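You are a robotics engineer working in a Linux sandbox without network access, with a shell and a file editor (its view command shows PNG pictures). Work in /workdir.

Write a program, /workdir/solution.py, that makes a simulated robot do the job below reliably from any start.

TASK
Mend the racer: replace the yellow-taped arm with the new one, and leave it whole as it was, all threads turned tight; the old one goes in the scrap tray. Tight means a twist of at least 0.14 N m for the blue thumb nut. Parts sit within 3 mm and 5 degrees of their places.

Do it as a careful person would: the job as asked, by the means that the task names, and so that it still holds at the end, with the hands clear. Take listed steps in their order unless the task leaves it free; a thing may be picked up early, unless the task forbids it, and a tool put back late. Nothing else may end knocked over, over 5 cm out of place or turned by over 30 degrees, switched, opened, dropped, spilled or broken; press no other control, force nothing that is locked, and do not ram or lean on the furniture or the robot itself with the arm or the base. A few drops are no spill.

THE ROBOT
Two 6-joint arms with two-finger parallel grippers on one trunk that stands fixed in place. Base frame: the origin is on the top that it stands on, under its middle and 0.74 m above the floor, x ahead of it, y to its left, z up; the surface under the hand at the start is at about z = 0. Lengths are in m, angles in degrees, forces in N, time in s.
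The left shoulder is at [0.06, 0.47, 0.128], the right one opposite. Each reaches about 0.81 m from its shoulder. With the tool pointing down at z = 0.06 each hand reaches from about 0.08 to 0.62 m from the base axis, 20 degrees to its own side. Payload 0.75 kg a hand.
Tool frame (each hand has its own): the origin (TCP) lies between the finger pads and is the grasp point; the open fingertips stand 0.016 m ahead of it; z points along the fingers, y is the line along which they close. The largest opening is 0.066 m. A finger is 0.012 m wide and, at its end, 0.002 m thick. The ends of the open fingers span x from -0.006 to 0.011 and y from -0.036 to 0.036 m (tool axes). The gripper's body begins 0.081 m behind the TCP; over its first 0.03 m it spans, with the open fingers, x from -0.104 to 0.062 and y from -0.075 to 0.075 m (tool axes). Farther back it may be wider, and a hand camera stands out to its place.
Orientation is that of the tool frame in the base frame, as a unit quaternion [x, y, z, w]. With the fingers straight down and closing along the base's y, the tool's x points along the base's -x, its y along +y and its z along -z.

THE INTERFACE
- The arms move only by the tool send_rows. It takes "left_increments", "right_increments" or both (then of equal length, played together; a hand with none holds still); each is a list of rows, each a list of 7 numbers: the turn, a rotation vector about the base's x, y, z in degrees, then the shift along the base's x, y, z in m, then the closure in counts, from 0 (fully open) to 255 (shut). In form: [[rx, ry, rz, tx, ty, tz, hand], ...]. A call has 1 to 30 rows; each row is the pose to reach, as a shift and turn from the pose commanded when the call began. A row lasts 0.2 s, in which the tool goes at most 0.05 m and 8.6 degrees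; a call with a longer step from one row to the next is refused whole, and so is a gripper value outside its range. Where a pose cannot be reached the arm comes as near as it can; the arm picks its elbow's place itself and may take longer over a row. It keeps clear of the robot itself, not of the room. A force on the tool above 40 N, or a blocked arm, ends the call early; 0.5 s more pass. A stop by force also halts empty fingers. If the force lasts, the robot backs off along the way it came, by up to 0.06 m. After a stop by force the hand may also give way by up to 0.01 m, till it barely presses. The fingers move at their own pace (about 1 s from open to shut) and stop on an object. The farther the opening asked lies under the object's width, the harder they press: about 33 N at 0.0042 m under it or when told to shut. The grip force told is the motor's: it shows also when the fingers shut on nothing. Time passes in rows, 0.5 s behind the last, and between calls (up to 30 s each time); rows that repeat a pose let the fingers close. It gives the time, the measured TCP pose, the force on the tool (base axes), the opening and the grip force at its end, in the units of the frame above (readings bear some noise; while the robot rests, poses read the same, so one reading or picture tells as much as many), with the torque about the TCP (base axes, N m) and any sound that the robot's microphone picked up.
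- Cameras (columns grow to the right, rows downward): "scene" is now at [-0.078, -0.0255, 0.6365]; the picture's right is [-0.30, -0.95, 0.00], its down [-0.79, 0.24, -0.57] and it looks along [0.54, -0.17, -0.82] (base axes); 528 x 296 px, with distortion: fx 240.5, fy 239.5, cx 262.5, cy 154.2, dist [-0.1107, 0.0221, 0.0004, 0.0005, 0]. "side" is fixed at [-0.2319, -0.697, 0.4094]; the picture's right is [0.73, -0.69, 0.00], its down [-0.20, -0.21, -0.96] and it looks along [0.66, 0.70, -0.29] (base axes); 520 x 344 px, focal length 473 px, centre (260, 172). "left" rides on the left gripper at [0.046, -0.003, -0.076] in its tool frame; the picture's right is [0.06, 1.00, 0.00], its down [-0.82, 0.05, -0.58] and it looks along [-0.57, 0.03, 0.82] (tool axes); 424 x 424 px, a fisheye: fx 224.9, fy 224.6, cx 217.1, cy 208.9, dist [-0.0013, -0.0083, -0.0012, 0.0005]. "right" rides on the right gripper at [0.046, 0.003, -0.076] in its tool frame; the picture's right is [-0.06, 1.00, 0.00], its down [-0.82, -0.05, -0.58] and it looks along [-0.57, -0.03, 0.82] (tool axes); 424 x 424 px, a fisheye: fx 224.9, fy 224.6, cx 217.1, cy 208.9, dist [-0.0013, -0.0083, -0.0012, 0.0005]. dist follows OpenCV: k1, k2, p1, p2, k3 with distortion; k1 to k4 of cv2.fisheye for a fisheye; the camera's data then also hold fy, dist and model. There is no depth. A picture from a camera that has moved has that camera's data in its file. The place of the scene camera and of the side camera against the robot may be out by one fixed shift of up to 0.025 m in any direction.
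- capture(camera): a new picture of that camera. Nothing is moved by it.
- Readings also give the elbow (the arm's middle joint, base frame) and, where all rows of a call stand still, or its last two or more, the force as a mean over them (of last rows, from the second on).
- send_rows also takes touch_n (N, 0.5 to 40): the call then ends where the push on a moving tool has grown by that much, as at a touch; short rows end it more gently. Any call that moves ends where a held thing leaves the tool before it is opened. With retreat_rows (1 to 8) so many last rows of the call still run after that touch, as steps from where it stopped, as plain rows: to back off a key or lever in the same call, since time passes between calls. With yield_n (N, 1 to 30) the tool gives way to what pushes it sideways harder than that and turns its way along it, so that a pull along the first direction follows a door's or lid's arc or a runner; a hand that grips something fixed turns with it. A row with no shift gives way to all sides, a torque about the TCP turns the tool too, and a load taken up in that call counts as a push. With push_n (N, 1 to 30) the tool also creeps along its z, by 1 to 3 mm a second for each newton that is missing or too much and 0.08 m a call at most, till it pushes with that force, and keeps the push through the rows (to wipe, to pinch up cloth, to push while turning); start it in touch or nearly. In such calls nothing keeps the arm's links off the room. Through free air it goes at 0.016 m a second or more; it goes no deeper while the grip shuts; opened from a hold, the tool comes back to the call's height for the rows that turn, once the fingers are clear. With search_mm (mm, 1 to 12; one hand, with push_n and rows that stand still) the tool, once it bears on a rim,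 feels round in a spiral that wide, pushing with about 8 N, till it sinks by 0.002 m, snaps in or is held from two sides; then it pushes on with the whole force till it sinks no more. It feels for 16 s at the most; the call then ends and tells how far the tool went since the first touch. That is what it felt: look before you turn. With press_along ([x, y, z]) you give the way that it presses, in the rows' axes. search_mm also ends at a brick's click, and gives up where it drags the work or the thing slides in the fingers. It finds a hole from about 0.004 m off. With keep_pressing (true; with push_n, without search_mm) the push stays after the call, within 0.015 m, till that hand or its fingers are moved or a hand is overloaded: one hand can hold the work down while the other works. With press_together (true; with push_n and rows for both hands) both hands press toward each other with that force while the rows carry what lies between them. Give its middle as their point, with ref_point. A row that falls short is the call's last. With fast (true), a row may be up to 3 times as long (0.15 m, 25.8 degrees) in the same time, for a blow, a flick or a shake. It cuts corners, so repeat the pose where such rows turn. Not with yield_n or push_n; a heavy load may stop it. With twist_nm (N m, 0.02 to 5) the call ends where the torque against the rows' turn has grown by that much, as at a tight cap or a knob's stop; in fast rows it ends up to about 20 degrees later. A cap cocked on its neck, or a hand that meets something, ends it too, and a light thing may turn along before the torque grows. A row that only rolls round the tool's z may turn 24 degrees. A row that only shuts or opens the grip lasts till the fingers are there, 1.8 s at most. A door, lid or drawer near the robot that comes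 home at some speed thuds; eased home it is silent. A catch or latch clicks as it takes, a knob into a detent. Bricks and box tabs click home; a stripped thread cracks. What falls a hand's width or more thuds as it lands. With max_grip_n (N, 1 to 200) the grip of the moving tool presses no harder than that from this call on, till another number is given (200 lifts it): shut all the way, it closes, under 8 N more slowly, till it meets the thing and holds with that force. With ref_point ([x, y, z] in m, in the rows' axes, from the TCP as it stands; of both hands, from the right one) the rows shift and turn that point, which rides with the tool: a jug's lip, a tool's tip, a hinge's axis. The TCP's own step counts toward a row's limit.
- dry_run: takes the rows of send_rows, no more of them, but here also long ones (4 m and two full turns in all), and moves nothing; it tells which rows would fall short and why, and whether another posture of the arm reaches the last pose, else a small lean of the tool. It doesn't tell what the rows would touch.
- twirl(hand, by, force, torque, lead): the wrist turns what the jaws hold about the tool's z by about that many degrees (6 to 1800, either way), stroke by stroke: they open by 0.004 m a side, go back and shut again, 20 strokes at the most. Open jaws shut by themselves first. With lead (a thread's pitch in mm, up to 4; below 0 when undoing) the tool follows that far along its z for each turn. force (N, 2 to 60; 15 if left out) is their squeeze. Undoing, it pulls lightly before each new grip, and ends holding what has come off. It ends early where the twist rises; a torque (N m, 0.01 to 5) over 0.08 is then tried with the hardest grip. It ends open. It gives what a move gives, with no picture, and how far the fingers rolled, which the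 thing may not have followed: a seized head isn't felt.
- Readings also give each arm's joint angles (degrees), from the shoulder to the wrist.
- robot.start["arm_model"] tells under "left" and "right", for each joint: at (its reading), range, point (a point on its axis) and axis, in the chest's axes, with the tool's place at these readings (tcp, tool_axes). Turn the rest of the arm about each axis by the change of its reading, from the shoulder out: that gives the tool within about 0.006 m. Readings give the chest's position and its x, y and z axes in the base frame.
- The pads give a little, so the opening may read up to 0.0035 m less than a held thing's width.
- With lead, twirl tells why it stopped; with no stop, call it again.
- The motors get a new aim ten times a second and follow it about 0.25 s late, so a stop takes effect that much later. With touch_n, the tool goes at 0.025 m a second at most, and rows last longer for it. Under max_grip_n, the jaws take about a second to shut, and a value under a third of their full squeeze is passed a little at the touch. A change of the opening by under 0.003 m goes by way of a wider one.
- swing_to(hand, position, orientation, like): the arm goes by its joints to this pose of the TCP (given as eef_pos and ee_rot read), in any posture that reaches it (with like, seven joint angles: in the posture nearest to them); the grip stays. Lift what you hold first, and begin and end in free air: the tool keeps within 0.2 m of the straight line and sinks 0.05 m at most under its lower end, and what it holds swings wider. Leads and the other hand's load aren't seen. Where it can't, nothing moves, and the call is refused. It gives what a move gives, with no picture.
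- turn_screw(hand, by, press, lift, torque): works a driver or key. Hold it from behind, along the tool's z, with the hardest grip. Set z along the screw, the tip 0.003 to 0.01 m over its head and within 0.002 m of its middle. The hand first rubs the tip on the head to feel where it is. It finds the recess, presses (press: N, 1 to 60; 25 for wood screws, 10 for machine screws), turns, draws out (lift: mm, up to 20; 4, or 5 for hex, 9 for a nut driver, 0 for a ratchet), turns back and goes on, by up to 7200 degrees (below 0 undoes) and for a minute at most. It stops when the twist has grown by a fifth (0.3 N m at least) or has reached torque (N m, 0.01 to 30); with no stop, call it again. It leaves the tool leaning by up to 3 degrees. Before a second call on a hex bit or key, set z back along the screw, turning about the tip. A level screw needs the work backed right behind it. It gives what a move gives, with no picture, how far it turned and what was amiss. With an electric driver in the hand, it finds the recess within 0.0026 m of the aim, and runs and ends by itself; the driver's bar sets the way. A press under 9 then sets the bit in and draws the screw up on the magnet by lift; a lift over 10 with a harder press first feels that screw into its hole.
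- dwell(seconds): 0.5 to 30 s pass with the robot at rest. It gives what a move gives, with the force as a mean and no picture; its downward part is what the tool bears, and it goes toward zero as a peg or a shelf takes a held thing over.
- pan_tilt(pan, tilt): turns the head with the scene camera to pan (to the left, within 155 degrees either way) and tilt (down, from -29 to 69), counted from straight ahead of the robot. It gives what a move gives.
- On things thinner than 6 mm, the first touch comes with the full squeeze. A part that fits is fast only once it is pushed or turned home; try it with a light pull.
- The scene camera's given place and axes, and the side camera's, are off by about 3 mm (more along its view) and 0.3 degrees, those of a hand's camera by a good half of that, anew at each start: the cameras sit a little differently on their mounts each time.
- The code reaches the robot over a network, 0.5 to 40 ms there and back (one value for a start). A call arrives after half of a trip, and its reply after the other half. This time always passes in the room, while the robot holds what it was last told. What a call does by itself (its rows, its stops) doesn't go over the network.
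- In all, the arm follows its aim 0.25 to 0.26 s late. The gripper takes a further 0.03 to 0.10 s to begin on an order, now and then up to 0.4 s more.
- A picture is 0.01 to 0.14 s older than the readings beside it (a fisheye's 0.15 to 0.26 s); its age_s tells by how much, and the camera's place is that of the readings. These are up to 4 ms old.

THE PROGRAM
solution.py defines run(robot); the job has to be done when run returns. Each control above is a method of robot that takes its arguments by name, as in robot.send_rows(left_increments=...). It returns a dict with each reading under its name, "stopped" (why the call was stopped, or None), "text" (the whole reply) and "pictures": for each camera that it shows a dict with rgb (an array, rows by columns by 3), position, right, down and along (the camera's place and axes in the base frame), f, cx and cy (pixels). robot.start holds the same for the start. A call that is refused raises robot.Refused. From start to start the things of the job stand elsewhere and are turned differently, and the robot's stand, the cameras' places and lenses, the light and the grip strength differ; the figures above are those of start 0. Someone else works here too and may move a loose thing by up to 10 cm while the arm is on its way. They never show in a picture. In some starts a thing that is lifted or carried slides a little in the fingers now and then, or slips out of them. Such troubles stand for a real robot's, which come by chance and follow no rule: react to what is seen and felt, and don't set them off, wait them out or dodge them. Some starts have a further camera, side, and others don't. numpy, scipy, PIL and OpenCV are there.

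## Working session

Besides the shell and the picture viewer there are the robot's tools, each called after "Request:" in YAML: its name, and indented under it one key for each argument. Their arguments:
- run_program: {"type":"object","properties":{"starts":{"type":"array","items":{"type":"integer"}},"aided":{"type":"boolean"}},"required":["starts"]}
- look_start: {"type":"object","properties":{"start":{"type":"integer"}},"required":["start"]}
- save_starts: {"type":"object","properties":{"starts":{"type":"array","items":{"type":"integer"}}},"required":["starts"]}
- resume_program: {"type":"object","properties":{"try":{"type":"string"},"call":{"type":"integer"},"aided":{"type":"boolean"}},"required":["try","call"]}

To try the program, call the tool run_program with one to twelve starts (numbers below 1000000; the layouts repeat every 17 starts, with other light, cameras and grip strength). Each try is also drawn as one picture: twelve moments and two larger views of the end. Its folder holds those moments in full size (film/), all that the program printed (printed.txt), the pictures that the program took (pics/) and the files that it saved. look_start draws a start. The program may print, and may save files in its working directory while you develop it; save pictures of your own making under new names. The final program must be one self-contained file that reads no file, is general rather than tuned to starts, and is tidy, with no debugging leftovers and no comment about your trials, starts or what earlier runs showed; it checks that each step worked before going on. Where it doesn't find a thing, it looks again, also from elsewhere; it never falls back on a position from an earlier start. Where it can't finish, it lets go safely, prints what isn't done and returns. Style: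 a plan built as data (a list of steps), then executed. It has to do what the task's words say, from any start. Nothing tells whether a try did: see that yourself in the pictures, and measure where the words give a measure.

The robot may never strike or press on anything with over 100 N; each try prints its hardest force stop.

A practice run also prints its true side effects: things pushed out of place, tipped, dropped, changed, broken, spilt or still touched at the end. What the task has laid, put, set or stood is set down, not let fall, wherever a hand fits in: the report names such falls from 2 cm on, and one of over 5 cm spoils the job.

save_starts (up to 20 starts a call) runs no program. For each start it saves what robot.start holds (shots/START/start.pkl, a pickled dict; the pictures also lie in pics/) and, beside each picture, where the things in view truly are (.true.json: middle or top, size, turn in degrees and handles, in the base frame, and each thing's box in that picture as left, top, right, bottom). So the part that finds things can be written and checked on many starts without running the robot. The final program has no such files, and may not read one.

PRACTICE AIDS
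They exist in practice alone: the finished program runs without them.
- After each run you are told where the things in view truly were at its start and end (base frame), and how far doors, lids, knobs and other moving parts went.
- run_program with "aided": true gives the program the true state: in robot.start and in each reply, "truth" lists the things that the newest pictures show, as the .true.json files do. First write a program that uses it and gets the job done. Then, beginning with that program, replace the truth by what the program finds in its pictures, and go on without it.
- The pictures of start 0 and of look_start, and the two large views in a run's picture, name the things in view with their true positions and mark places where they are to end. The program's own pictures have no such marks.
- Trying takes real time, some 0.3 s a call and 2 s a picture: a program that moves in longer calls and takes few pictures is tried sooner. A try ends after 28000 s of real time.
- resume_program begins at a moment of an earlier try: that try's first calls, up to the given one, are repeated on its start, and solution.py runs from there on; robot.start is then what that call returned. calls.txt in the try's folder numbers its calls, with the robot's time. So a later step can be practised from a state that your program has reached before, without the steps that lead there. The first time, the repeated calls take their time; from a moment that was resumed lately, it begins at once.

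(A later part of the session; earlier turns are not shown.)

```bash
cd /workdir && cat parts.py main.py
```

```text
from geo import *

DOWN = np.diag([-1.0, 1.0, -1.0, 1.0])
TIP = 16.9
BOARD = 9.0
STUD = 44.0
MOTOR = 103.0
SLOTS = (45, 135, -135, -45)
GRIP = [("pose", float, (4, 4)), ("centre", float, 3), ("width", float), ("cost", float)]
SPARE = 120


def arm_solids(taped=False, at=np.eye(4)):
    motor = at @ shift(MOTOR)
    beam = np.array([(16, -8.3), (48, -8.2), (92, -6.35), (92, 6.35), (48, 8.2), (16, 8.3)])
    solids = [prism("dark", beam, 28.5, 34, at), prism("dark", disc(14.9), 28.5, 34, motor),
              prism("dark", disc(12), 34, 38.7, motor), prism("teal", disc(13.7), 38.7, 54, motor),
              prism("mixed", disc(2.5, 8), 54, 65, motor, False),
              Solid("orange", [(9, rect(99, 107.4, 20.4)), (28.5, rect(97.3, 108, 12))], at),
              prism("yellow", rect(28, 31.9, 9.7), 34, 34.1, at)]
    solids += [prism("copper", rect(5.5, 11.4, 4.5), 54, 54.1, motor @ turn("z", 60 * k)) for k in range(6)]
    if taped:
        solids += [prism("yellow", rect(51.4, 63.5, 16.3), 28.1, 35.6, at),
                   prism("mixed", rect(64.5, 82, 17), 34, 36, at, False)]
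    return solids


def canopy_solids():
    rings = [(37, rect(-61.8, 61.8, 44.4, 9.3))]
    for a in np.radians([0, 30, 60, 90]):
        d = 6.15 * (1 - np.cos(a))
        rings.append((64.05 - 6.15 * (1 - np.sin(a)), rect(d - 61, 61 - d, 42 - 2 * d, 9.3 - d)))
    return [Solid("orange", rings)] + [prism("dark", rect(x - 1.55, x + 1.55, 24.1), 64.05, 64.15)
                                       for x in (-28, -20, -12, 12, 20, 28)]


def plate_solids():
    return ([prism("silver", rect(-57.9, 57.9, 43.8, 6), 34.5, 36.6), prism("dark", rect(-14.85, 14.85, 29.8), 36.6, 48.6)]
            + [prism("rib", rect(x - 0.85, x + 0.85, 23.8), 48.6, 48.9) for x in range(-10, 11, 4)])


def nut_solids():
    faces = [prism(stuff, outline, z - 0.05, z + 0.05) for stuff, outline, z in (
        ("blue", disc(10.9), 49.95), ("blue", disc(10.9), 41.95), ("blue", disc(5.3, 12), 36.65),
        ("dark", disc(2.5, 12), 50.0), ("dark", disc(2.5, 12), 36.6))]
    return faces + [prism("knurl", disc(10.9), 42, 49.9), prism("knurl", disc(5.3, 12), 36.7, 41.9)]


def body_solids():
    return [prism("dark", rect(-84, 84, 44.2, 8.2), 25.1, 28.5), prism("dark", rect(-33, 33, 66.1, 5), 25.1, 28.5),
            prism("dark", rect(-50, 50, 36), 9, 25.1, traced=False),
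            prism("orange", rect(-82.6, -65.6, 23.2), 28.5, 48.2),
            prism("dark", disc(6.4, 12), -91.9, -82.6, shift(z=40.8) @ turn("y", 90)),
            prism("orange", rect(66.5, 81.5, 19.2), 28.5, 38.2),
            prism("dark", disc(4.4, 12), 0, 25, shift(78.7, 0, 35.6) @ turn("y", 58)),
            *[prism("mixed", disc(2.5, 8), 28.5, 58, shift(x), False) for x in (-STUD, STUD)]]


def finger_solids(gap, stuff="dark"):
    """Both fingers in the tool frame. As "mixed" they are a little larger, to mask what they hide."""
    more = 0.8 * (stuff == "mixed")
    solids = []
    for side in (1, -1):
        def section(x0, x1, thickness):
            y0, y1 = sorted([side * (gap / 2 - more), side * (gap / 2 + thickness + more)])
            return np.array([(x1 + more, y1), (x0 - more, y1), (x0 - more, y0), (x1 + more, y0)])
        solids += [Solid(stuff, [(-28, section(-9.65, 18.25, 16.2)), (TIP, section(-2, 8.05, 1.8))]),
                   Solid("mixed", [(-70, section(-30, 26, 70)), (-38, section(-14, 22, 70))], traced=False),
                   Solid("mixed", [(-40, section(-14, 22, 32)), (-26, section(-11, 20, 21))], traced=False)]
    return solids


def resting(solids, roll=0.0, pitch=0.0):
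    """The pose in which solids, turned so, lie on the board."""
    pose = turn("y", pitch) @ turn("x", roll)
    return shift(z=BOARD - min(carry(pose, s.corners)[:, 2].min() for s in solids)) @ pose


def tray_solids():
    def wall(out, length, yaw):
        return Solid("red", [(9, rect(out - 6, out - 3, length - 8)), (37, rect(out - 3, out, length - 6))], turn("z", yaw))

    return [prism("red", rect(-80, 80, 70), 9, 13), wall(85, 80, 0), wall(40, 170, 90), wall(85, 80, 180), wall(40, 170, 270)]


def surroundings(y=0.0, width=1600.0):
    """What the hands keep away from: the robot's mast and feet, the back wall, and the leaflet that stands around y."""
    return [prism("mixed", disc(55), 0, 700), *[prism("mixed", disc(85), 0, 160, shift(60, side)) for side in (-470, 470)],
            prism("mixed", rect(680, 900, 2000), 0, 700),
            Solid("mixed", [(0, rect(505, 800, width)), (280, rect(600, 800, width))], shift(y=y))]


@functools.cache
def gripper_points(gap):
    """Points on the edges of the fingers, the gripper's body and its camera, in the tool frame."""
    fingers = finger_solids(gap)
    bulk = [*fingers[2::3], prism("dark", rect(-20, 24, 150), -81, -55), prism("dark", rect(-104, 62, 150), -111, -81),
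            prism("dark", rect(25, 72, 44), -100, -68)]
    return np.vstack([s.frame(3) for s in fingers[::3]] + [s.frame(12) for s in bulk])


def pinch(at, width, depth, cost=None, headings=(0, 180), inset=3.0):
    """The grips that close on the origin of a frame, along its y turned by each heading. Without a cost they are spare ones."""
    return [(at @ turn("z", h) @ turn("y", lean) @ DOWN @ shift(-inset, 0, depth - TIP), at[:3, 3], width,
             min(cost(h, lean), SPARE / 2) if cost else SPARE) for h in headings for lean in range(-180, 180, 10)]


class Part:
    """A thing on the bench. Its pose is kept against its base: a hand, the racer's body, or None for the bench.

    It rests in one of its lies (roll and pitch), and from each of its tips it sinks to upright. In the fingers it has
    some play. Its holes start onto their pins at the height entry, if they are within leeway of them. A nut's rise is
    how far above its seat it stands on its thread.
    """

    def __init__(self, name, solids, colour, lies=((0, 0),), tips=(), grips=(), play=None,
                 seat=None, holes=None, entry=0.0, leeway=0.7):
        self.name, self.solids, self.colour, self.play = name, solids, colour, play
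        self.seat, self.holes, self.entry, self.leeway = seat, holes, entry, leeway
        self.grips = np.array(list(grips), GRIP).view(np.recarray)
        self.grip = self.grips[0] if grips else None
        self.twofold = name in ("canopy", "plate")
        self.points = np.vstack([s.frame(8) for s in solids])
        self.centre = (self.points.min(0) + self.points.max(0)) / 2
        self.size = np.ptp(self.points, axis=0).max()
        self.small = self.size < 30
        self.rests = [resting(solids, *lie) for lie in lies]
        self.tips = [inv(self.sunk(pose)) @ pose for pose in (resting(solids, *tip) for tip in tips)]
        self.base, self.local, self.sure, self.not_at, self.rise = None, None, False, [], 0.0

    @property
    def pose(self):
        return self.local if self.base is None else self.base.pose @ self.local

    @property
    def place(self):
        return carry(self.pose, self.centre)

    def leanings(self):
        """Poses in which the part may lie on or against other things after a fall."""
        rolls = range(0, 181, 30) if self.twofold else range(-135, 181, 45)
        lies = self.rests if self.small else [resting(self.solids, roll) for roll in rolls]
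        return ([shift(z=height) @ lie for height in (0, 24) for lie in lies]
                + [resting(self.solids, roll, pitch) for roll in rolls for pitch in (-25, 25) if not self.small])

    def lowest(self, pose):
        return carry(pose, self.points)[:, 2].min()

    def sunk(self, pose, share=1.0):
        """The pose after the part has sunk about its lowest point, this share of the way to upright."""
        points = carry(pose, self.points)
        return righted(pose, points[points[:, 2].argmin()], share)

    def put(self, pose, base):
        self.base, self.local = base, pose if base is None else inv(base.pose) @ pose


def make_parts():
    def upright(_, lean):
        return (lean / 4) ** 2

    def by_the_sides(heading, lean):
        return (lean / 4) ** 2 + 5 * (heading % 180 > 0)

    def root_in_view(heading, lean):
        return ((abs(heading) - 25) / 20) ** 2 + ((lean - 20) / 15) ** 2

    def lying(*place):
        return shift(*place) @ turn("x", 90)

    ends = [(0, -75), (0, 75)]
    shell = dict(
        lies=[(0, 0), (90, 0), (180, 0)], tips=[(-42, 0), (42, 0), *ends], play=[2, 0.5, 3, 1, 2, 1], seat=np.eye(4),
        grips=pinch(shift(z=50), 43.5, 6.5, upright) + [g for x in (-38, 38) for g in pinch(shift(x, 0, 52), 43.5, 5)]
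        + [g for x in (-35, 0, 35) for y in (-14, 14) for g in pinch(lying(x, y, 50.5), 27, 7)],
        holes=[(-STUD, 0, 52), (STUD, 0, 52)], entry=6, leeway=1.2)
    clamp = dict(
        lies=[(0, 0), (180, 0)], tips=ends, play=[2, 0.5, 3, 1, 2, 1], seat=np.eye(4),
        grips=pinch(shift(z=42.6), 29.8, 3.6, by_the_sides, (0, 90, 180, 270))
        + [g for x in (-30, 0, 30) for g in pinch(shift(x, 0, 35.5), 43.8, 6)],
        holes=[(-STUD, 0, 34.5), (STUD, 0, 34.5)], entry=24)
    arm = dict(
        lies=[(0, -13), (0, 0), (93, -8), (-93, -8)], play=[1, 0.5, 2, 1.5, 2, 2],
        grips=pinch(shift(MOTOR, 0, 46.5), 27.4, 6.5, root_in_view, range(-175, 180, 10))
        + [g for x, width in ((42, 16.4), (76, 14)) for g in pinch(shift(x, 0, 31.2), width, 5) + pinch(lying(x, 0, 31.2), 5.6, 5)],
        holes=[(23, 0, 28.5), (37, 0, 28.5)], entry=5, leeway=0.4)
    nut = dict(
        lies=[(0, 0), (41, 0), (90, 0), (180, 0)], play=[0.25, 0.3, 3, 0.3, 0.3, 0.3],
        grips=pinch(shift(z=46), 22.2, 5.5, upright, range(0, 360, 30), 0.7)
        + [g for z, depth in ((41, 5), (48.5, 3.5)) for g in pinch(shift(z=z), 22.2, depth, None, range(0, 360, 20))] + pinch(lying(0, 0, 43.3), 13.4, 3),
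        holes=[(0, 0, 36.6)], entry=22)
    parts = [Part("body", body_solids(), "orange"), Part("tray", tray_solids(), "red"),
             Part("canopy", canopy_solids(), "orange", **shell), Part("plate", plate_solids(), "silver", **clamp),
             Part("front nut", nut_solids(), "blue", seat=shift(-STUD), **nut),
             Part("rear nut", nut_solids(), "blue", seat=shift(STUD), **nut)]
    parts += [Part(name, arm_solids(taped=name == "old arm"), "teal", **arm)
              for name in ("old arm", "new arm", "arm 1", "arm 2", "arm 3")]
    return {part.name: part for part in parts}
from job import *

PLAN = [
    ("find the racer and its taped arm", Job.find_racer, "body"),
    ("find the scrap tray", Job.seek, "tray"),
    ("find the new arm", Job.seek, "new arm"),
    ("take off the canopy", Job.park, "canopy"),
    ("take off the front nut", Job.unscrew, "front nut"),
    ("take off the rear nut", Job.unscrew, "rear nut"),
    ("take off the clamp plate", Job.park, "plate"),
    ("lay the taped arm in the scrap tray", Job.scrap, "old arm"),
    ("put in the new arm", Job.mount, "new arm"),
    *[(f"see that {arm} sits on its pins", Job.mount, arm) for arm in ("arm 1", "arm 2", "arm 3")],
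    ("put on the clamp plate", Job.mount, "plate"),
    ("set the front nut on its stud", Job.start_nut, "front nut"),
    ("run the front nut on loosely", Job.run_on, "front nut"),
    ("set the rear nut on its stud", Job.start_nut, "rear nut"),
    ("run the rear nut on loosely", Job.run_on, "rear nut"),
    ("see that the clamp plate lies flat", Job.check_seat, "plate"),
    *[(f"set the {arm} straight", Job.straighten, arm) for arm in ("new arm", "arm 1", "arm 2", "arm 3")],
    ("run the rear nut down", Job.run_down, "rear nut"),
    ("run the front nut down", Job.run_down, "front nut"),
    ("turn the front nut tight", Job.tighten, "front nut"),
    ("turn the rear nut tight", Job.tighten, "rear nut"),
    ("see that the clamp plate still sits right", Job.check_seat, "plate"),
    ("put on the canopy", Job.snap_on, "canopy"),
    ("take the hand away", Job.withdraw, "body"),
]
TRIES = 6


def carry_out(robot, job, words, action, name):
    """Does one step, and tries it again after a trouble. Tells whether it was done."""
    for _ in range(TRIES):
        try:
            action(job, job.parts[name])
            return True
        except (Trouble, robot.Refused) as trouble:
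            reason = str(trouble)
            trace(f"TROUBLE {words}: {trouble}")  # DEV
        with contextlib.suppress(Trouble, robot.Refused):
            job.recover()
    print(f"Could not {words}: {reason}.")
    return False


@devh.guard  # DEV
def run(robot):
    job = Job(robot)
    devh.JOB[0] = job  # DEV
    for number, entry in enumerate(PLAN):
        if not carry_out(robot, job, *entry):
            carry_out(robot, job, *PLAN[-1])
            print("Not done:", "; ".join(words for words, _, _ in PLAN[number:-1]))
            return
        devh.checkpoint(job, entry[0], number + 1)  # DEV
    print("The racer is mended.")
```

```bash
cd /workdir && sed -n 1,440p job.py
```

```text
from hand import *
import devh  # DEV

HEADROOM = 76.0
STEEPEST = 58.0
PITCH = 0.8
THREAD = 4.8
STROKE = 320.0
GENTLE = 10
SQUEEZE = 18
FIRM = 26
HARDEST = 200
TIGHT = 0.14
CELL = 5.0
GRID = np.moveaxis(np.mgrid[120:520:CELL, -560:560:CELL, BOARD:BOARD + 1], 0, -1)[:, :, 0]


class Job:
    def __init__(self, robot):
        self.hands = [Hand(robot, side) for side in ("right", "left")]
        self.hand, self.parts = self.hands[0], make_parts()
        self.body, self.around = self.parts["body"], surroundings()
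        self.bare = np.zeros(GRID.shape[:2], bool)

    # Seeing

    def scene(self, *without):
        return [(p.solids, p.pose) for p in self.parts.values() if p.local is not None and p not in without]

    def arms(self):
        return [part for part in self.parts.values() if part.base is self.body and part.colour == "teal"]

    def racer(self):
        """The racer with what now sits on it, as one part."""
        seated = [s.moved(p.local) for p in self.parts.values() if p.base is self.body for s in p.solids]
        racer = Part("racer", self.body.solids + seated, "orange")
        racer.put(self.body.pose, None)
        return racer

    def locate(self, view, arms):
        """Brings the racer's pose up to date from its body and these arms; tells whether it was seen well."""
        pose, others = self.body.pose, self.scene(self.body, *arms)
        solids = self.body.solids + [solid.moved(arm.local) for arm in arms for solid in arm.solids]
        fit = view.fit(solids, pose, others, [2, 2, 0.5, 0.2, 0.2, 1], stages=NEAR if arms else NEAR[2:], prior=level(pose))
        trace("body", fit, pose)  # DEV
        enough = 90 if arms else 50
        if fit.share < 0.55 and fit.count > 1.5 * enough * fit.share:
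            starts = [shift(x, y) @ level(pose) for x, y in ((0, 0), (-8, -8), (-8, 8), (8, -8), (8, 8))]
            wider = max((view.fit(solids, start, others, [8, 8, 0.5, 0.2, 0.2, 4], stages=WIDE) for start in starts),
                        key=lambda fit: fit.share)
            trace("wider", wider, pose)  # DEV
            self.body.sure = wider.share > 0.35
            fit = wider if wider.share > fit.share + 0.1 else fit
        seen = fit.share > 0.55 and fit.count > enough
        if seen:
            self.body.put(fit.pose, None)
            self.body.sure = True
        return seen

    def look(self):
        view = self.hand.look()
        self.locate(view, self.arms())
        if not self.load():
            self.note_ground(view)
        return view

    def inspect(self):
        """Looks down on the racer and measures how each part sits on it."""
        self.open(FULL_GAP)
        for yaw in (35, -35, 100):
            view = self.look_at(self.body.place, 105, yaw)
            if view is not None and self.locate(view, []):
                break
            racer = self.racer()
            if fit := self.spot(self.look_at(racer.place, 200, yaw), racer, racer.place, 130):
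                self.body.put(facing(fit.pose, racer.pose), None)
        else:
            raise Trouble("the racer is not seen well")
        for part in self.parts.values():
            if part.base is self.body and not part.small:
                self.track(view, part, [1.5, 1.5, 0.3, 0.3, 0.3, 1.5])
                trace(f"  sits {part.name} {unstep(inv(part.seat) @ part.local)}")  # DEV

    def seated(self, part):
        """Whether the part sits at its place on the racer."""
        if part.base is not self.body:
            return False
        off = inv(part.seat) @ part.local
        return np.linalg.norm(carry(off, part.centre) - part.centre) < 2.5 and np.linalg.norm(unstep(off)[3:]) < 3.5

    def track(self, view, part, spread=None):
        """Refits a part near its known pose; tells whether it was seen there. A nut's size says little of its distance."""
        if spread is None and part.base is self.body:
            spread = [0.1, 0.1, 2, 0.1, 0.1, 0.1] if part.small else [1.5, 1.5, 1, 1, 1, 2]
        elif spread is None:
            spread = [4, 4, 0.3, 1, 1, 1] if part.small else [4, 4, 4, 3, 3, 5]
        fit = view.fit(part.solids, part.pose, self.scene(part), spread, stages=WIDE)
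        trace(part.name, fit, part.pose, part=part)  # DEV
        seen = fit.share > 0.5 and fit.count > 12
        if seen:
            part.put(fit.pose, part.base)
        return seen

    def note_ground(self, view):
        """Marks which of the board's points in sight are bare."""
        points = GRID.reshape(-1, 3)
        uv, rays = view.pixels(points), unit(points - view.eye[:3, 3])
        seen = np.flatnonzero(view.lens.sees(uv) & (rays[:, 2] < -0.6))
        seen = seen[np.isinf(view.cast(self.scene(), uv[seen])[0])]
        u, v = np.round(uv[seen]).astype(int).T
        self.bare.flat[seen] = view.tints()[STUFF["ground"]][v, u]

    def spot(self, view, part, near, radius=np.inf, hint=None):
        """The best fit of a part in the picture, within a radius around a place, or None. A hint makes the search thorough."""
        def weigh(pose, score):
            fit = view.fit(part.solids, pose, others, [8, 8, 10, 10, 10, 10], stages=WIDE)
            place, points = carry(fit.pose, part.centre), carry(fit.pose, part.points)
            sunk = max(-min(points[:, 2].min(), self.clearance(points, part, limit=0) if others else 0), 0)
            fit.score = score
            fit.merit = fit.share**2 * np.sqrt(fit.count) * (0.5 + score) * (1 if tilt(fit.pose) < 25 else 0.8) / (1 + (sunk / 15) ** 2)
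            if fit.share > 0.55 and fit.count > (6 if part.small else 20) and all(np.linalg.norm(place - p) > 15 for p in part.not_at):
                fits.append(fit)

        def search(rests, radius, count):
            def allowed(places):
                inside = (places[:, 0] > 30) & (places[:, 0] < (550 if part.colour in ("teal", "blue") else 470))
                return inside & (np.linalg.norm(places[:, :2] - near[:2], axis=1) < radius)

            guesses = view.guesses(part.solids, part.colour, rests, others, allowed, count)
            for score, pose in guesses + [(score, hint) for score, _ in guesses[:1] if hint is not None]:
                weigh(pose, score)

        def best():
            return max(fits, key=lambda fit: fit.merit, default=None)

        if view is None:
            return None
        others, fits = self.scene(part) if part.name in self.parts else [], []
        search(part.rests, radius, 4)
        if len(part.grips) and (hint is not None or not fits or best().share < 0.8):
            search(part.leanings(), min(radius, 170), 16)
            if fit := not part.small and best():
                ridge = part.points[carry(fit.pose, part.points * (0, 1, 1))[:, 2].argmax()]
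                for pivot, rolls in ((part.centre, (-30, -15, 15, 30, 90, 180, 270)), (ridge, (-120, -90, -60, -30, 30, 60, 90, 120))):
                    for roll in rolls:
                        weigh(fit.pose @ shift(*pivot) @ turn("x", roll) @ shift(*-pivot), fit.score)
        trace(f"spot {part.name} {len(fits)}", best(), best() and best().pose, part=best() and part)  # DEV
        return best()

    def look_at(self, place, distance, yaw=0.0, lean=0.0):
        """Looks at a place on the bench from above, leaning out from the shoulder as far as reach demands."""
        outward = place[:2] - self.hand.points[0, :2]
        spot = shift(*place[:2], BOARD) @ turn("z", np.degrees(np.arctan2(outward[1], outward[0])))
        for out in (0, 10, 20, -12, 30, 40, 50):
            for more in (0, -40, 40):
                goal = spot @ turn("y", -out) @ turn("z", yaw + more) @ turn("y", lean) @ DOWN @ shift(-20, 0, -distance)
                if self.can_stand(self.hand, goal, FULL_GAP, 10):
                    self.travel(goal)
                    return self.look() if self.hand.calibrated and self.body.local is not None else self.hand.look()
        return None

    def hand_for(self, place):
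        """The working hand, unless the place is too far for it to look at."""
        return min(self.hands, key=lambda hand: max(np.linalg.norm(place[:2] - hand.points[0, :2]), 810) - (hand is self.hand))

    def gauge(self, nut):
        """Tells from two slanting looks how a nut lies and where; returns whether it was seen."""
        views = [view for yaw in (-60, 60) if (view := self.look_at(nut.place, 85, yaw, -25))]
        lies = [turn("z", yaw) @ rest for rest in nut.rests for yaw in range(0, 360, 30 if 5 < tilt(rest) < 175 else 360)]
        trials = [[view.fit(nut.solids, shift(*(nut.place - carry(lie, nut.centre))) @ lie, self.scene(nut),
                            [6, 6, 3, 0.3, 0.3, 10], stages=WIDE) for view in views] for lie in lies]
        merits = [sum(fit.share for fit in fits) + 0.1 * (k == 0) for k, fits in enumerate(trials)]
        lie, fits = lies[np.argmax(merits)], trials[np.argmax(merits)]
        if len(fits) < 2 or min(fit.share for fit in fits) < 0.5:
            return False
        ways = [unit(carry(fit.pose, nut.centre) - view.eye[:3, 3]) for fit, view in zip(fits, views)]
        across = [np.eye(3) - np.outer(way, way) for way in ways]
        place = np.linalg.solve(sum(across), sum(a @ view.eye[:3, 3] for a, view in zip(across, views)))
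        pose = shift(*(place - carry(lie, nut.centre))) @ lie
        above = min((nut.lowest(pose) - floor for floor in (0, BOARD)), key=abs)
        nut.put(shift(z=-above * (abs(above) < 4)) @ pose, None)
        trace(f"gauge {above:.1f} {np.round(sorted(merits)[-2:], 2)} {devh.err(nut, nut.pose)}")  # DEV
        return True

    def confirm(self, part, pose, yaw):
        """Looks closely where a part seems to lie, in doubt from more sides. Returns the fit that all looks bear out, or None."""
        place, views, poses = carry(pose, part.centre), [], []
        self.use(self.hand_for(place))
        for more in (0, 80, -80):
            view = self.look_at(place, 85 + part.size / 3, yaw + more)
            fit = self.spot(view, part, place, 110, pose)
            if not fit:
                continue
            if fit.share > 0.65 and part.small or fit.share > 0.8 and fit.count > 100 and not views:
                return fit
            views.append(view)
            poses.append(fit.pose)
            trials = [[view.fit(part.solids, p, self.scene(part), [2] * 6) for view in views] for p in poses]
            fits = max(trials, key=lambda fits: sum(fit.share**2 * np.sqrt(fit.count) for fit in fits))
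            trace(f"confirm {[[(round(f.share, 2), int(f.count)) for f in fits] for fits in trials]}".replace("np.float64", ""))  # DEV
            if sum(fit.share > 0.65 and fit.count > 30 for fit in fits) > 1:
                return max(fits, key=lambda fit: fit.count)
        return None

    def find(self, part, last):
        """Searches for a part, from where it should be outward, and makes sure of it from close by."""
        before = None if part.local is None else part.pose
        part.base, part.local, part.sure = None, before, False
        places = sorted((np.array([x, y, last[2]]) for x in (170, 330, 440) for y in range(-520, 450, 190)),
                        key=lambda place: np.linalg.norm(place - last))
        for place, yaw in [(last, -40), (last, 70), (last, 160)] + [(place, -20) for place in places]:
            self.use(self.hand_for(place))
            self.open(FULL_GAP)
            fit = self.spot(self.look_at(place, 200, yaw), part, last)
            if fit := fit and self.confirm(part, fit.pose, yaw + 40):
                part.local = facing(fit.pose, before) if part.twofold else fit.pose
                part.sure = not part.small or self.gauge(part)
                if part.sure:
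                    return
                part.local = before
        part.not_at.clear()
        raise Trouble(f"the {part.name} is nowhere to be seen")

    # Getting to know the racer and the arms

    def find_racer(self, body):
        """Finds the racer and its taped arm, and learns the working arm's offsets on it."""
        for hand in self.hands[::-1]:
            hand.swing(hand.resting)
        whole = Part("racer", body_solids() + canopy_solids() + [s for a in SLOTS for s in arm_solids(at=turn("z", a))], "orange")
        for place in np.array([(310, -130), (310, 0), (310, -280)]):
            fit = self.spot(self.look_at(place, 220, -50), whole, place)
            if fit and fit.count > 120:
                break
        else:
            raise Trouble("the racer is nowhere to be seen")
        whole.put(fit.pose, None)
        self.calibrate(whole)
        view = self.hand.look()
        tape = view.tints()[STUFF["yellow"]].astype(np.float32)
        marks = view.pixels(np.array([carry(whole.pose @ turn("z", a), (57.5, 0, 35.6)) for a in SLOTS]))
        yellow = [cv2.getRectSubPix(tape, (7, 7), tuple(uv)).mean() for uv in marks.tolist()]
        trace(f"tape {yellow}")  # DEV
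        if max(yellow) < 0.2:
            raise Trouble("no arm shows yellow tape")
        body.local, body.sure = whole.pose, True
        self.around = surroundings(body.place[1], 620)
        for name, slot in zip(("arm 1", "arm 2", "arm 3", "old arm"), np.array(SLOTS)[np.argsort(yellow)]):
            self.parts[name].seat = turn("z", slot)
        self.parts["new arm"].seat = self.parts["old arm"].seat
        for part in self.parts.values():
            if part.seat is not None and part.name != "new arm":
                part.base, part.local, part.sure = body, part.seat, True

    def calibrate(self, racer):
        """Finds the joints' offsets that make the racer stand level and at one place from all sides."""
        hand, sights, mount = self.hand, [], self.hand.mount
        hand.stand, hand.offsets = np.eye(4), np.zeros(6)
        known = None if self.body.local is None else racer.pose
        for distance, yaw, lean in ((150, -50, 0), (120, 50, 15), (100, 130, 0), (95, -10, -10), (135, -90, 10), (170, 0, 0)):
            view = self.look_at(racer.place, distance, yaw, lean)
            if view is None:
                continue
            fits = [view.fit(racer.solids, racer.pose, [], [10, 10, 10, 4, 4, 4], stages=WIDE)]
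            if not sights:
                fits.append(self.spot(view, racer, racer.place, 90) or fits[0])
                fits += [view.fit(racer.solids, fit.pose @ turn("z", 180), [], [3] * 6) for fit in fits]
            fit = max(fits, key=lambda fit: fit.share * fit.count * (known is None or fit.pose[:3, 0] @ known[:3, 0] > 0))
            trace(f"cal {[round(float(f.share), 2) for f in fits]}", fit, racer.pose)  # DEV
            if fit.share < 0.55:
                continue
            sights.append((hand.q, inv(view.eye) @ fit.pose))

            def misfit(x):
                pose = shift(*x[12:15]) @ turn("z", x[15])
                seen = [error(pose, hand.forward(q + x[:6])[0] @ step(x[6:12]) @ mount @ sight) for q, sight in sights]
                return np.r_[(seen / np.repeat([0.4, 0.15], 3)).ravel(), x[:6] / 2.5, x[6:12] / np.repeat([0.3, 0.2], 3), x[14]]

            solved = least_squares(misfit, np.r_[np.zeros(12), fit.pose[:3, 3], heading(fit.pose)])
            x = solved.x
            trace(f"  x {x} cost {solved.cost:.1f}")  # DEV
            hand.offsets, hand.mount = x[:6], step(x[6:12]) @ mount
            racer.local = shift(*x[12:15]) @ turn("z", x[15])
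            if len(sights) == 5:
                break
        if len(sights) < 3:
            raise Trouble("the racer is not seen well enough")
        hand.stand = shift(z=-racer.pose[2, 3]) if known is None else known @ inv(racer.pose)
        racer.local, hand.calibrated = hand.stand @ racer.pose, True

    def use(self, hand):
        """Lets this hand work and sends the other one aside."""
        if hand is not self.hand:
            self.go_home()
            self.hand = hand
        if not hand.calibrated:
            self.calibrate(self.racer())

    def go_home(self):
        self.travel(self.hand.resting)

    # Planning

    def clearance(self, points, *without, limit=25.0):
        least = limit
        for solids, pose in self.scene(*without) + [(self.around, np.eye(4))]:
            local = carry(inv(pose), points)
            least = min(least, *(solid.distance(local, limit) for solid in solids))
        return least

    def can_stand(self, hand, pose, gap, margin, *without):
        return hand.posture(pose) is not None and self.clearance(carry(pose, gripper_points(gap)), *without) > margin

    def headroom(self):
        """The height at which the hand and its load pass over all that is on the bench."""
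        tops = [carry(p.pose, p.points)[:, 2].max() for p in self.parts.values() if p.sure and p.base is None]
        return max(HEADROOM, max(tops, default=0) + 10)

    def can_serve(self, hand, part, pose, grip, held=False, room=8, margin=0.5):
        """Whether the hand can hold the part so at this pose, open by this room, and lift it from there."""
        tool, low, gap = pose @ grip.pose, part.lowest(pose), grip.width + room
        points = gripper_points(gap)
        return (carry(tool, points)[:, 2] - 8 * (points[:, 2] < -30)).min() > min(low, BOARD) + 1 \
            and (held or min(s.distance(carry(grip.pose, points), 5) for s in part.solids) > 0.8) \
            and self.can_stand(hand, tool, gap, margin, part) \
            and self.can_stand(hand, shift(z=max(HEADROOM - low, 0) + 5) @ tool, gap, 0.5, part)

    def route(self, part, start, goals, fussy):
        """The best hand, grip and goal to take a part from start to one of the goals (the earlier, the better).

        With no start, the part is in the fingers and stays so. A fussy route ends with the grip that suits the part best.
        """
        held, grips = start is None, part.grips
        if held:
            cost = (grips.cost + (apart(grips.pose, inv(part.local)) / 6) ** 2).min() / 3
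            start, grips = part.pose, np.rec.array([(inv(part.local), part.grip.centre, part.grip.width, cost)], GRIP)
        grips = grips[(tilt(start @ grips.pose @ DOWN) < STEEPEST) & (grips.cost < (4 if fussy else np.inf))]
        picks, puts = start @ grips.pose, np.reshape(goals, (-1, 1, 4, 4)) @ grips.pose
        leans = [tilt(poses @ DOWN) for poses in (picks, puts)]
        cost = grips.cost * (1 if fussy else 0.1) + (leans[0] / 25) ** 2 + (leans[1] / 25) ** 2
        cost += 0.03 * np.arange(len(goals))[:, None]
        hands, totals = [self.hand] if held else self.hands, []
        for hand in hands:
            stretches, rolls = zip(*(hand.effort(shift(z=20) @ poses) for poses in (picks, puts)))
            total = cost + abs(rolls[1] - rolls[0]) / 60
            total += sum((np.maximum(s - 0.86, 0) / (0.04 if fussy else 0.07)) ** 2 for s in stretches)
            total += sum(np.maximum(abs(roll) - 145, 0) / 5 for roll in rolls)
            total += 2 * (hand is not self.hand) + 2 * (not hand.calibrated)
            totals.append(np.where((leans[1] < STEEPEST) & (held | (stretches[0] < 1)) & (stretches[1] < 1), total, np.inf))
        loose = dict(room=5, margin=2) if part.base is None else {}
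        order, chances = np.argsort(totals, axis=None)[:np.isfinite(totals).sum()], {}
        for h, g, k in zip(*np.unravel_index(order, np.shape(totals))):
            if (h, k) not in chances:
                chances[h, k] = len(goals) if held else 12 * self.can_serve(hands[h], part, start, grips[k], **loose)
            if chances[h, k] > 0 and self.can_serve(hands[h], part, goals[g], grips[k], held):
                return hands[h], grips[k], goals[g]
            chances[h, k] -= 1
        return None

    def free_poses(self, part, rest, yaws, near, count=120):
        """Poses in which the part lies on bare board with room around it, the nearest first."""
        bare = cv2.morphologyEx(np.uint8(self.bare), cv2.MORPH_CLOSE, np.ones((3, 3)))
        room = cv2.distanceTransform(np.pad(bare, 1), cv2.DIST_L2, 3)[1:-1, 1:-1] * CELL
        cells = GRID[::4, ::4][room[::4, ::4] > 15]
        poses = []
        for least, most in ((32, np.inf), (20, 32), (10, 20)):
            for cell in cells[np.argsort(np.linalg.norm(cells - near, axis=1))]:
                for yaw in yaws if len(poses) < count else ():
                    pose = turn("z", yaw) @ rest
                    pose = shift(*(cell - carry(pose, part.centre))[:2]) @ pose
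                    points = carry(pose, part.points)
                    i, j = np.clip(np.round((points - GRID[0, 0])[:, :2] / CELL).astype(int), 0, np.array(room.shape) - 1).T
                    edge = 2.5 * room[i, j].min()
                    if edge > least and least <= min(edge, self.clearance(points, part, limit=32)) < most:
                        poses.append(pose)
        return poses

    def parking(self, part):
        """Where the part can be laid aside, close to the racer."""
        return self.free_poses(part, part.rests[0], heading(part.pose) + np.array([0, 90, -90]), self.body.place)

    # Moving

    def load(self):
        return [part for part in self.parts.values() if part.base is self.hand]

    def holds(self, part):
        return self.hand.gap > max(part.grip.width - 7, 0.8)

    def go(self, goal, pace=25.0, **options):
        if not self.hand.move(goal, pace, **options):
            raise Trouble(f"a move was stopped: {self.hand.reply['stopped']}")

    def raised(self, pose, dip):
        """The pose at travelling height, drawn in toward the shoulder as far as reach demands."""
        pose = shift(z=max(0, self.headroom() - dip - pose[2, 3])) @ pose
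        inward = unit(self.hand.points[0, :2] - pose[:2, 3])
        poses = (shift(*(k * inward)) @ pose for k in range(0, 120, 8))
        return next((p for p in poses if self.hand.posture(p) is not None), pose)

    def travel(self, goal):
        """Goes to the goal over everything that stands on the bench."""
        hand, here = self.hand, self.hand.pose
        if np.abs(error(goal, here) * [1, 1, 0, 1, 1, 1]).max() > 12:
            points = np.vstack([gripper_points(round(hand.gap))] + [carry(part.local, part.points) for part in self.load()])
            dip = min((points @ pose[2, :3]).min() for pose in hand.sweep(hand.needed(goal)))
            here, over = self.raised(here, dip), self.raised(goal, dip)
            if here[2, 3] > hand.pose[2, 3] + 3:
                self.go(here, 15)
            roll = hand.sense * hand.needed(over)[5] - hand.wrist
            if abs(roll) > 50 and tilt(here @ DOWN) < (3 if self.load() else 12):
                hand.roll(roll)
            if over[2, 3] > goal[2, 3] + 3:
                self.go(over)
        self.go(goal)

    def settle(self, goal, within=1.0, pace=10.0):
        """Goes to the goal and corrects till the readings are within so many mm of it."""
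        for attempt in range(8):
            off = error(goal, self.hand.pose)
            if np.linalg.norm(off * [1, 1, 0.6, 0.7, 0.7, 0.7]) < within * max(1, 0.6 + attempt / 5):
                return
            if attempt > 1 and off[2] < -2.5 and self.hand.reply[self.hand.side + "_force"][2] > 6:
                self.hand.sag = SAG.copy()
                raise Trouble("the hand has come down on something")
            self.go(goal, pace)

    def open(self, gap):
        for part in self.load():
            part.put(part.pose, None)
        if abs(self.hand.gap - gap) > 2:
            self.hand.set_gap(min(gap, FULL_GAP))

    def shut(self, part, force=SQUEEZE):
        self.hand.set_gap(0, max_grip_n=force)
        if not -4.5 < self.hand.gap - part.grip.width < 2:
            part.sure = part.base is self.body
            part.not_at += [part.place] * (self.hand.gap < 1 and not part.sure)
            raise Trouble(f"the fingers did not close on the {part.name}")
```

```bash
cd /workdir && sed -n 441,866p job.py
```

```text
    def approach(self, part, pose):
        """Chooses the hand and the grip for a part that stays at this pose."""
        if not self.body.sure:
            self.inspect()
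        way = self.route(part, pose, [pose], True)
        if way is None:
            raise Trouble(f"no hand gets at the {part.name}")
        self.use(way[0])
        part.grip = way[1]

    def reach_for(self, part, seat=None):
        """Brings the open fingers around the part, or around its seat on the racer, looking at it on the way."""
        grip, width = part.grip.pose, part.grip.width
        rooms = [room for room in (18, 10) if room < part.size / 2
                 and self.clearance(carry(part.pose @ grip, gripper_points(width + room)), part) > 2]
        self.travel(part.pose @ grip @ shift(z=-42))
        self.open(width + max(rooms, default=5))
        for back in (20, 0):
            if not self.track(self.look(), part) and part.base is None:
                part.sure = False
                raise Trouble(f"the {part.name} is not where it was")
            pose = part.pose if seat is None else self.body.pose @ seat
            self.settle(pose @ grip @ shift(z=-back), 1.2 + back / 10)

    def check_hold(self, part):
        """Looks where the part sits in the fingers; it may have slid or turned there."""
        hand, before = self.hand, part.pose
        view = self.look()
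        if not self.holds(part):
            raise Trouble(f"the {part.name} has slipped out of the fingers")
        others, axes = self.scene(part), hand.pose[:3, :3]
        fit = view.fit(part.solids, before, others, part.play, axes, WIDE)
        trace(part.name, fit, before, part=part)  # DEV
        if fit.share < (0.55 if part.small else 0.75):
            pads, centre = hand.pose @ shift(3, 0, 12), before @ shift(*part.grip.centre)
            guesses = [pads @ shift(x, 0, z) @ turn("y", a) @ inv(pads) @ before for x, z in ((0, 0), (-5, 0), (5, 0), (0, 5))
                       for a in ([0] if part.small else [0, -15, 15, -35, 35])]
            guesses += [centre @ turn("z", a) @ inv(centre) @ before for a in range(-60, 61, 12) if not part.small]
            spread = [2, 1, 2, 0.3, 0.3, 0.3] if part.small else [4, 1, 4, 3, 10, 8]
            other = max((view.fit(part.solids, guess, others, spread, axes, WIDE) for guess in guesses),
                        key=lambda fit: fit.share * fit.count)
            trace("hold", other, before, part=part)  # DEV
            if other.share > fit.share + 0.1 and other.count > 1.2 * fit.count:
                fit = other
        if fit.share > 0.45:
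            part.put(fit.pose, hand)
        if np.linalg.norm(carry(part.pose, part.points) - carry(before, part.points), axis=1).max() > 6:
            raise Trouble(f"the {part.name} has slid in the fingers")
        return view

    def lift(self, part):
        """Lifts the gripped part straight off what it sits on."""
        on_racer = np.linalg.norm(part.place - carry(self.body.pose @ part.seat, part.centre)) < 30
        part.put(part.pose, self.hand)
        if part.small:
            self.track(self.look(), part, [2, 2, 0.3, 0.3, 0.3, 0.3])
        self.go(shift(z=part.entry + 8 if on_racer else 12) @ self.hand.pose, 6)
        self.check_hold(part)

    def set_down(self, part, goal, into=None):
        """Lowers the held part onto the board, or into the tray if that is still where it was seen."""
        self.travel(shift(z=35) @ goal @ inv(part.local))
        view = self.check_hold(part)
        if into:
            before = into.pose
            into.sure = self.track(view, into, [4, 4, 1, 0.5, 0.5, 4])
            if not into.sure:
                raise Trouble(f"the {into.name} is not where it was")
            goal = shift(*(into.pose - before)[:2, 3]) @ goal
        self.settle(shift(z=9) @ goal @ inv(part.local), 2)
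        self.go(shift(z=-2) @ goal @ inv(part.local), 5, learn=False)
        pose = part.pose
        if part.tips and 30 < tilt(goal) < 85:
            self.lay_flat(part, goal)
            pose = part.sunk(pose)
        if tilt(pose) < 25:
            pose = turn("z", heading(pose)) @ part.rests[0]
            pose = shift(*(part.place - carry(pose, part.centre))) @ pose
        self.let_go(part, shift(z=part.lowest(goal) - part.lowest(pose)) @ pose, None)

    def lay_flat(self, part, goal):
        """Lowers a long part that stands on its end, so that the board turns it between the pads."""
        tool, centre = goal @ inv(part.local), carry(goal, part.grip.centre)
        if abs(tool[2, 1]) < 0.3:
            self.hand.set_gap(0, max_grip_n=GENTLE)
            for sunk, upright in ((0.35, 0), (0.6, 0.3), (0.85, 0.8)):
                way = carry(part.sunk(goal, sunk), part.grip.centre) - centre
                self.go(shift(*way) @ righted(tool @ DOWN, centre, upright) @ DOWN, 6, learn=False)

    def let_go(self, part, pose, base):
        """Opens, draws back and looks whether the part has stayed at about this pose."""
        part.put(pose, base)
        self.open(part.grip.width + 14)
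        self.go(self.hand.pose @ shift(z=-32), 12)
        self.hand.regain()
        part.sure = self.track(self.look(), part)

    def recover(self):
        """After a trouble: finds out whether the fingers still hold their part, and draws the hand back."""
        hand = self.hand
        for part in self.load():
            if not self.holds(part):
                part.put(part.pose, None)
                part.sure = False
        if not self.load() and hand.closure == 255:
            self.open(hand.gap + 10)
        if hand.pose[2, 3] < 100:
            self.go(self.raised(hand.pose, self.headroom() - hand.pose[2, 3] - 30), 8)
        hand.regain()

    # Steps

    def seek(self, part):
        """Finds a loose thing beside the racer."""
        side = 160 if part.name == "tray" else -190
        self.look_at(self.body.place + [-90, side, 0], 200)
        self.find(part, self.body.place + [30, side, 0])

    def relay(self, part, goals, fussy):
        """A route to a stop on the board from which the part gets on to the goals, by as few more stops as can be."""
        stops = [stop for rest in part.rests for stop in self.free_poses(part, rest, range(0, 360, 30), self.body.place, 48)]
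        for more in range(3):
            goals = [stop for stop in stops if self.route(part, stop, goals, fussy and not more)]
            goals += [stop @ tip for stop in goals if tilt(stop) < 5 for tip in part.tips]
            if way := self.route(part, part.pose, goals, False):
                return way
        return None

    def drag(self, part):
        """Sets shut fingertips on a part that no grip gets at, and draws it toward the open."""
        def room(tool, way):
            fingers = [carry(shift(*share * way) @ tool, gripper_points(0)) for share in (0, 1)]
            return (min(self.clearance(points, part, limit=4) for points in fingers)
                    + sum(self.clearance(outline + share * way, part, limit=8) for share in (0.3, 0.6, 1)) / 3)

        part.sure, outline = False, carry(part.pose, part.points)
        tops = seen_from_above(part.solids, part.pose, 12)[0]
        tools = [shift(*top) @ turn("z", yaw) @ DOWN @ shift(-3, 0, 4 - TIP) for top in tops for yaw in (-90, -45, 0, 45, 90)]
        tools = [tool for tool in tools if self.can_stand(self.hand, shift(z=60) @ tool, 0, 2, part)]
        ways = 30 * np.c_[disc(1, 12), np.zeros(12)]
        if not tools:
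            raise Trouble(f"no hand gets at the {part.name}")
        tool, way = max(((tool, way) for tool in tools for way in ways), key=lambda option: room(*option))
        trace(f"drag {unstep(tool @ DOWN).round()} {way.round()} {room(tool, way):.1f}")  # DEV
        self.travel(shift(z=30) @ tool)
        self.hand.set_gap(0, max_grip_n=GENTLE)
        self.settle(shift(z=9) @ tool)
        for goal in (tool, shift(*way) @ tool, shift(*way[:2], 30) @ tool):
            self.go(goal, 6, learn=False)

    def refresh(self, part):
        """Makes sure of where the racer and a part are before the hand goes for it."""
        if not self.body.sure and not self.load():
            self.inspect()
        if part.small and part.base is None and part.sure:
            part.sure = self.gauge(part)
        if not part.sure:
            self.find(part, part.place)

    def take(self, part, goals, fussy=True):
        """Gets the part into the fingers so that it can be put at one of the goals, and returns that goal."""
        for _ in range(7):
            held = part.base is self.hand
            self.refresh(part)
            places = goals()
            way = self.route(part, None if held else part.pose, places, fussy)
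            devh.snapshot(self, part, way)  # DEV
            if held and way is None:
                self.put_aside(part)
                continue
            if way is None and (detour := self.relay(part, places, fussy)) is None:
                if part.base is self.body:
                    break
                self.drag(part)
                continue
            hand, grip, goal = way or detour
            trace(f"take {part.name} {hand.side} {way is None} {grip.width} {unstep(part.pose @ grip.pose @ DOWN).round()} {unstep(goal @ grip.pose @ DOWN).round()} t{tilt(goal):.0f}")  # DEV
            if not held:
                self.use(hand)
                part.grip = grip
                self.reach_for(part)
                self.shut(part)
                self.lift(part)
            if way:
                return goal
            self.set_down(part, goal)
        raise Trouble(f"no grip takes the {part.name} to its place")

    def put_aside(self, part):
        """Lays the held part on the board: upright if the grip allows it, else as it hangs in the fingers."""
        way = self.route(part, None, self.parking(part), False)
        if way:
            return self.set_down(part, way[2])
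        tool = turn("z", heading(self.hand.pose @ DOWN)) @ DOWN
        rest = shift(z=BOARD - min(part.lowest(tool @ part.local), -TIP - 2)) @ tool @ part.local
        goals = [goal for goal in self.free_poses(part, rest, [0], self.body.place) if self.hand.posture(goal @ inv(part.local)) is not None]
        if not goals:
            raise Trouble(f"there is no room to lay the {part.name} aside")
        self.set_down(part, goals[0])
        part.sure = False

    def park(self, part):
        """Takes a part and lays it aside on the board."""
        self.set_down(part, self.take(part, lambda: self.parking(part), False))

    def miss(self, part, seat):
        """How far the part's holes lie from their places."""
        off = carry(part.pose, part.holes) - carry(self.body.pose @ seat, part.holes)
        trace(f"miss {off.round(1).tolist()} f {self.hand.reply[self.hand.side + '_force']}", once=True)  # DEV
        return off

    def line_up(self, part, seat, entry):
        """Holds the part over its pins so that a turn of the shoulder alone sinks it onto them; returns that turn."""
        hand = self.hand
        for attempt in range(20):
            self.check_hold(part)
            off = self.miss(part, seat).mean(0) - (0, 0, entry - 1)
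            lever = carry(part.pose, part.holes).mean(0) - hand.pose[:3, 3]
            jacobian = hand.forward(hand.q + hand.offsets)[1]
            slopes = hand.stand[:3, :3] @ jacobian[:3] + np.radians(np.cross((hand.stand[:3, :3] @ jacobian[3:]).T, lever)).T
            sink = -np.eye(6)[1] / slopes[2, 1]
            beside = (off + slopes @ sink * off[2])[:2]
            askew = np.linalg.norm(np.ptp(self.miss(part, seat)[:, :2], axis=0))
            trace(f"beside {beside} askew {askew:.1f}")  # DEV
            if not 2 < off[2] < 7.5 or np.linalg.norm(beside) > 2.5 or askew > 1.4:
                self.go(shift(*-(slopes @ sink * 4.5)[:2], entry + 3.5) @ self.body.pose @ seat @ inv(part.local), 4)
            elif np.linalg.norm(beside) > part.leeway * (1 + attempt / 15):
                hand.nudge(np.r_[0, 0, 0, np.linalg.solve(slopes[:2, 3:5], -0.8 * beside), 0])
            else:
                return sink * (off[2] + 4.5)
        raise Trouble(f"the {part.name} cannot be lined up")

    def insert(self, part, seat):
        """Lowers the held part onto its pins or studs; tells whether it went all the way."""
        entry = part.entry - seat[2, 3]
        self.hand.nudge(self.line_up(part, seat, entry))
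        self.check_hold(part)
        if self.miss(part, seat)[:, 2].max() > entry - 1.5:
            return False
        for height in np.linspace(entry - 5, -1.5, int(entry / 8) + 2)[1:]:
            self.go(shift(z=height) @ self.body.pose @ seat @ inv(part.local), 3, learn=False)
            self.check_hold(part)
            if self.miss(part, seat)[:, 2].max() > max(height + 4, 2):
                return False
        return True

    def bring(self, part, seats):
        """Takes a part and lowers it onto one of these seats, without letting go; returns that seat."""
        goal = self.take(part, lambda: [self.body.pose @ seat for seat in seats])
        seat = min(seats, key=lambda seat: apart(goal, self.body.pose @ seat))
        for _ in range(3):
            self.travel(shift(z=part.entry + 12 - seat[2, 3]) @ self.body.pose @ seat @ inv(part.local))
            self.hand.sounds.clear()
            if self.insert(part, seat):
                return seat
        self.go(shift(z=12) @ self.hand.pose, 6)
        self.put_aside(part)
        self.inspect()
        raise Trouble(f"the {part.name} does not go onto its place")

    def leave(self, part, seat):
        """Lets go of a part on the racer and sees that it stays on its seat."""
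        self.let_go(part, self.body.pose @ seat, self.body)
        if not part.sure or np.abs(self.miss(part, seat)).max() > 3:
            part.put(part.pose, None)
            raise Trouble(f"the {part.name} has not stayed at its place")
        part.local = seat

    def check_seat(self, part):
        self.inspect()
        if not self.seated(part):
            raise Trouble(f"the {part.name} sits askew")

    def mount(self, part):
        """Puts an arm or the plate in its place, unless it sits there."""
        if not self.seated(part):
            self.leave(part, self.bring(part, [part.seat]))
            self.check_seat(part)

    def straighten(self, arm):
        """An arm has play on its pins till it is clamped. Fingers that close where its motor belongs set it straight."""
        for _ in range(3):
            if abs(heading(inv(arm.seat) @ arm.local)) < 1.5:
                return
            self.approach(arm, self.body.pose @ arm.seat)
            self.reach_for(arm, arm.seat)
            self.shut(arm, GENTLE)
            self.let_go(arm, self.body.pose @ arm.seat, self.body)
            self.inspect()

    def snap_on(self, part):
        """Puts the canopy on and pushes till it is heard to snap."""
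        if not self.seated(part):
            self.bring(part, [part.seat])
            for depth in (4, 7, 10, 13):
                if "snap" not in self.hand.sounds:
                    self.go(shift(z=-depth) @ self.body.pose @ inv(part.local), 3, learn=False)
            if "snap" not in self.hand.sounds:
                raise Trouble(f"the {part.name} does not snap on")
            self.leave(part, part.seat)
        self.check_seat(part)

    def start_nut(self, nut):
        """Sets a nut on the end of its stud's thread."""
        self.leave(nut, self.bring(nut, [nut.seat @ shift(z=THREAD) @ turn("z", a) for a in range(0, 360, 45)]))
        nut.rise = THREAD

    def over_stud(self, nut, roll, inset=1.0):
        """The tool's pose around a nut on its stud, with the wrist at this angle."""
        yaw = heading(self.hand.pose @ DOWN) + self.hand.wrist - roll
        place = carry(self.body.pose @ nut.seat, (0, 0, 42.8 + TIP + nut.rise / 2))
        return shift(*place) @ turn("z", yaw) @ DOWN @ shift(-inset)

    def straddle(self, nut, roll):
        """Brings the open fingers down around a nut on its stud."""
        self.approach(nut, nut.pose)
        self.travel(nut.pose @ nut.grip.pose @ shift(z=-25))
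        self.open(nut.grip.width + 6)
        self.hand.roll(roll - self.hand.wrist)
        self.look()
        self.settle(self.over_stud(nut, roll) @ shift(z=-12), 1.3)
        self.settle(self.over_stud(nut, roll), 2, 5)

    def regrip(self, nut, roll, force, inset=1.0):
        """Opens, rolls the wrist to this angle and takes the nut again; returns the rise at which it was seen."""
        hand = self.hand
        self.open(nut.grip.width + 6)
        if abs(hand.wrist - roll) > 5:
            hand.roll_to(self.over_stud(nut, roll, inset))
        nut.local = nut.seat @ shift(z=nut.rise)
        self.track(self.look(), nut)
        trace(f"height {nut.local[2, 3]:.2f} model {nut.rise:.2f}")  # DEV
        trace(f"regrip {error(self.over_stud(nut, roll, inset), hand.pose)[:3]}")  # DEV
        self.settle(self.over_stud(nut, roll, inset), 1.4)
        self.shut(nut, force)
        return nut.local[2, 3]

    def stroke(self, nut, degrees, **options):
        """Turns the gripped nut along its thread; tells whether the whole stroke was made."""
        hand = self.hand
        before = hand.wrist
        whole = hand.roll(degrees, **options)
        trace(f"stroke {hand.wrist - before:.0f} gap {hand.gap:.1f} mz {hand.twist} {whole}")  # DEV
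        if not self.holds(nut):
            raise Trouble(f"the fingers have slid off the {nut.name}")
        nut.rise = np.clip(nut.rise + PITCH * (before - hand.wrist) / 360, 0, THREAD)
        nut.local = nut.seat @ shift(z=nut.rise)
        return whole

    def unscrew(self, nut):
        """Turns a nut off its thread and lays it aside."""
        if nut.base is self.body:
            self.straddle(nut, STROKE / 2)
            seen = []
            while len(seen) * STROKE < 360 * (THREAD / PITCH + 1) or max(seen[-3:]) < min(seen[0], 1) + THREAD / 2:
                if len(seen) == 12:
                    raise Trouble(f"the {nut.name} does not come off")
                seen.append(self.regrip(nut, STROKE / 2, SQUEEZE if nut.rise else FIRM))
                self.stroke(nut, -STROKE)
            self.lift(nut)
        self.park(nut)

    def run_down(self, nut, till=0.0):
        """Turns a nut till it bears on the plate, or till its rise is under the one given."""
        self.straddle(nut, -STROKE / 2)
        for _ in range(12):
            self.regrip(nut, -STROKE / 2, FIRM)
            bears = not self.stroke(nut, STROKE, twist_nm=0.06) and nut.rise < 2
            if bears or nut.rise < till:
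                return self.let_go(nut, nut.pose, self.body)
        raise Trouble(f"the {nut.name} does not run down its stud")

    def run_on(self, nut):
        """Turns a nut on till about a turn is left, so that the plate lies loose and flat on the arms."""
        self.run_down(nut, PITCH)

    def tighten(self, nut):
        """Turns a nut on in small steps till the twist, less the wrist's own friction, is well over what is asked."""
        self.straddle(nut, -32)
        hand, twists = self.hand, [0, 0, 0]

        def small_step():
            hand.roll(8)
            return hand.twist

        def reached():
            return sorted(twists)[-3]

        friction = np.mean([small_step() for _ in range(6)])
        for _ in range(6):
            self.regrip(nut, -32, HARDEST, inset=2.0)
            trace(f"yaw {devh.yaw(nut)}")  # DEV
            gripped = hand.pose[:2, 3]
            for _ in range(8):
                twists.append(small_step() - friction)
                if np.linalg.norm(hand.pose[:2, 3] - gripped) > 4 or reached() > 1.7 * TIGHT:
                    break
            trace(f"twists {friction:.3f} {np.round(twists[-8:], 2)} gap {hand.gap:.1f}")  # DEV
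            if reached() > 1.7 * TIGHT:
                break
        self.let_go(nut, nut.pose, self.body)
        trace(f"yaw {devh.yaw(nut)}")  # DEV
        if reached() < 1.1 * TIGHT:
            raise Trouble(f"the {nut.name} does not get tight")

    def scrap(self, part):
        """Lays a part into the scrap tray."""
        tray = self.parts["tray"]
        if not tray.sure:
            for held in self.load():
                self.put_aside(held)
            self.find(tray, tray.place)
        floor = shift(z=4) @ level(tray.pose)
        goals = [floor @ shift(x) @ turn("z", yaw) @ shift(-carry(rest, part.centre)[0]) @ rest
                 for rest in part.rests[:2] for x in (0, -16, 16) for yaw in (0, 180, -12, 168, 12, 192)]
        self.set_down(part, self.take(part, lambda: goals, False), tray)
        if not part.sure:
            self.find(part, part.place)
        if np.any(np.abs(carry(inv(tray.pose) @ part.pose, part.points)[:, :2]) > (86, 42)):
            raise Trouble(f"the {part.name} does not lie in the tray")

    def withdraw(self, _=None):
        """Lays down what is held and takes the hand away from the bench."""
        for part in self.load():
            self.put_aside(part)
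        self.go_home()
```

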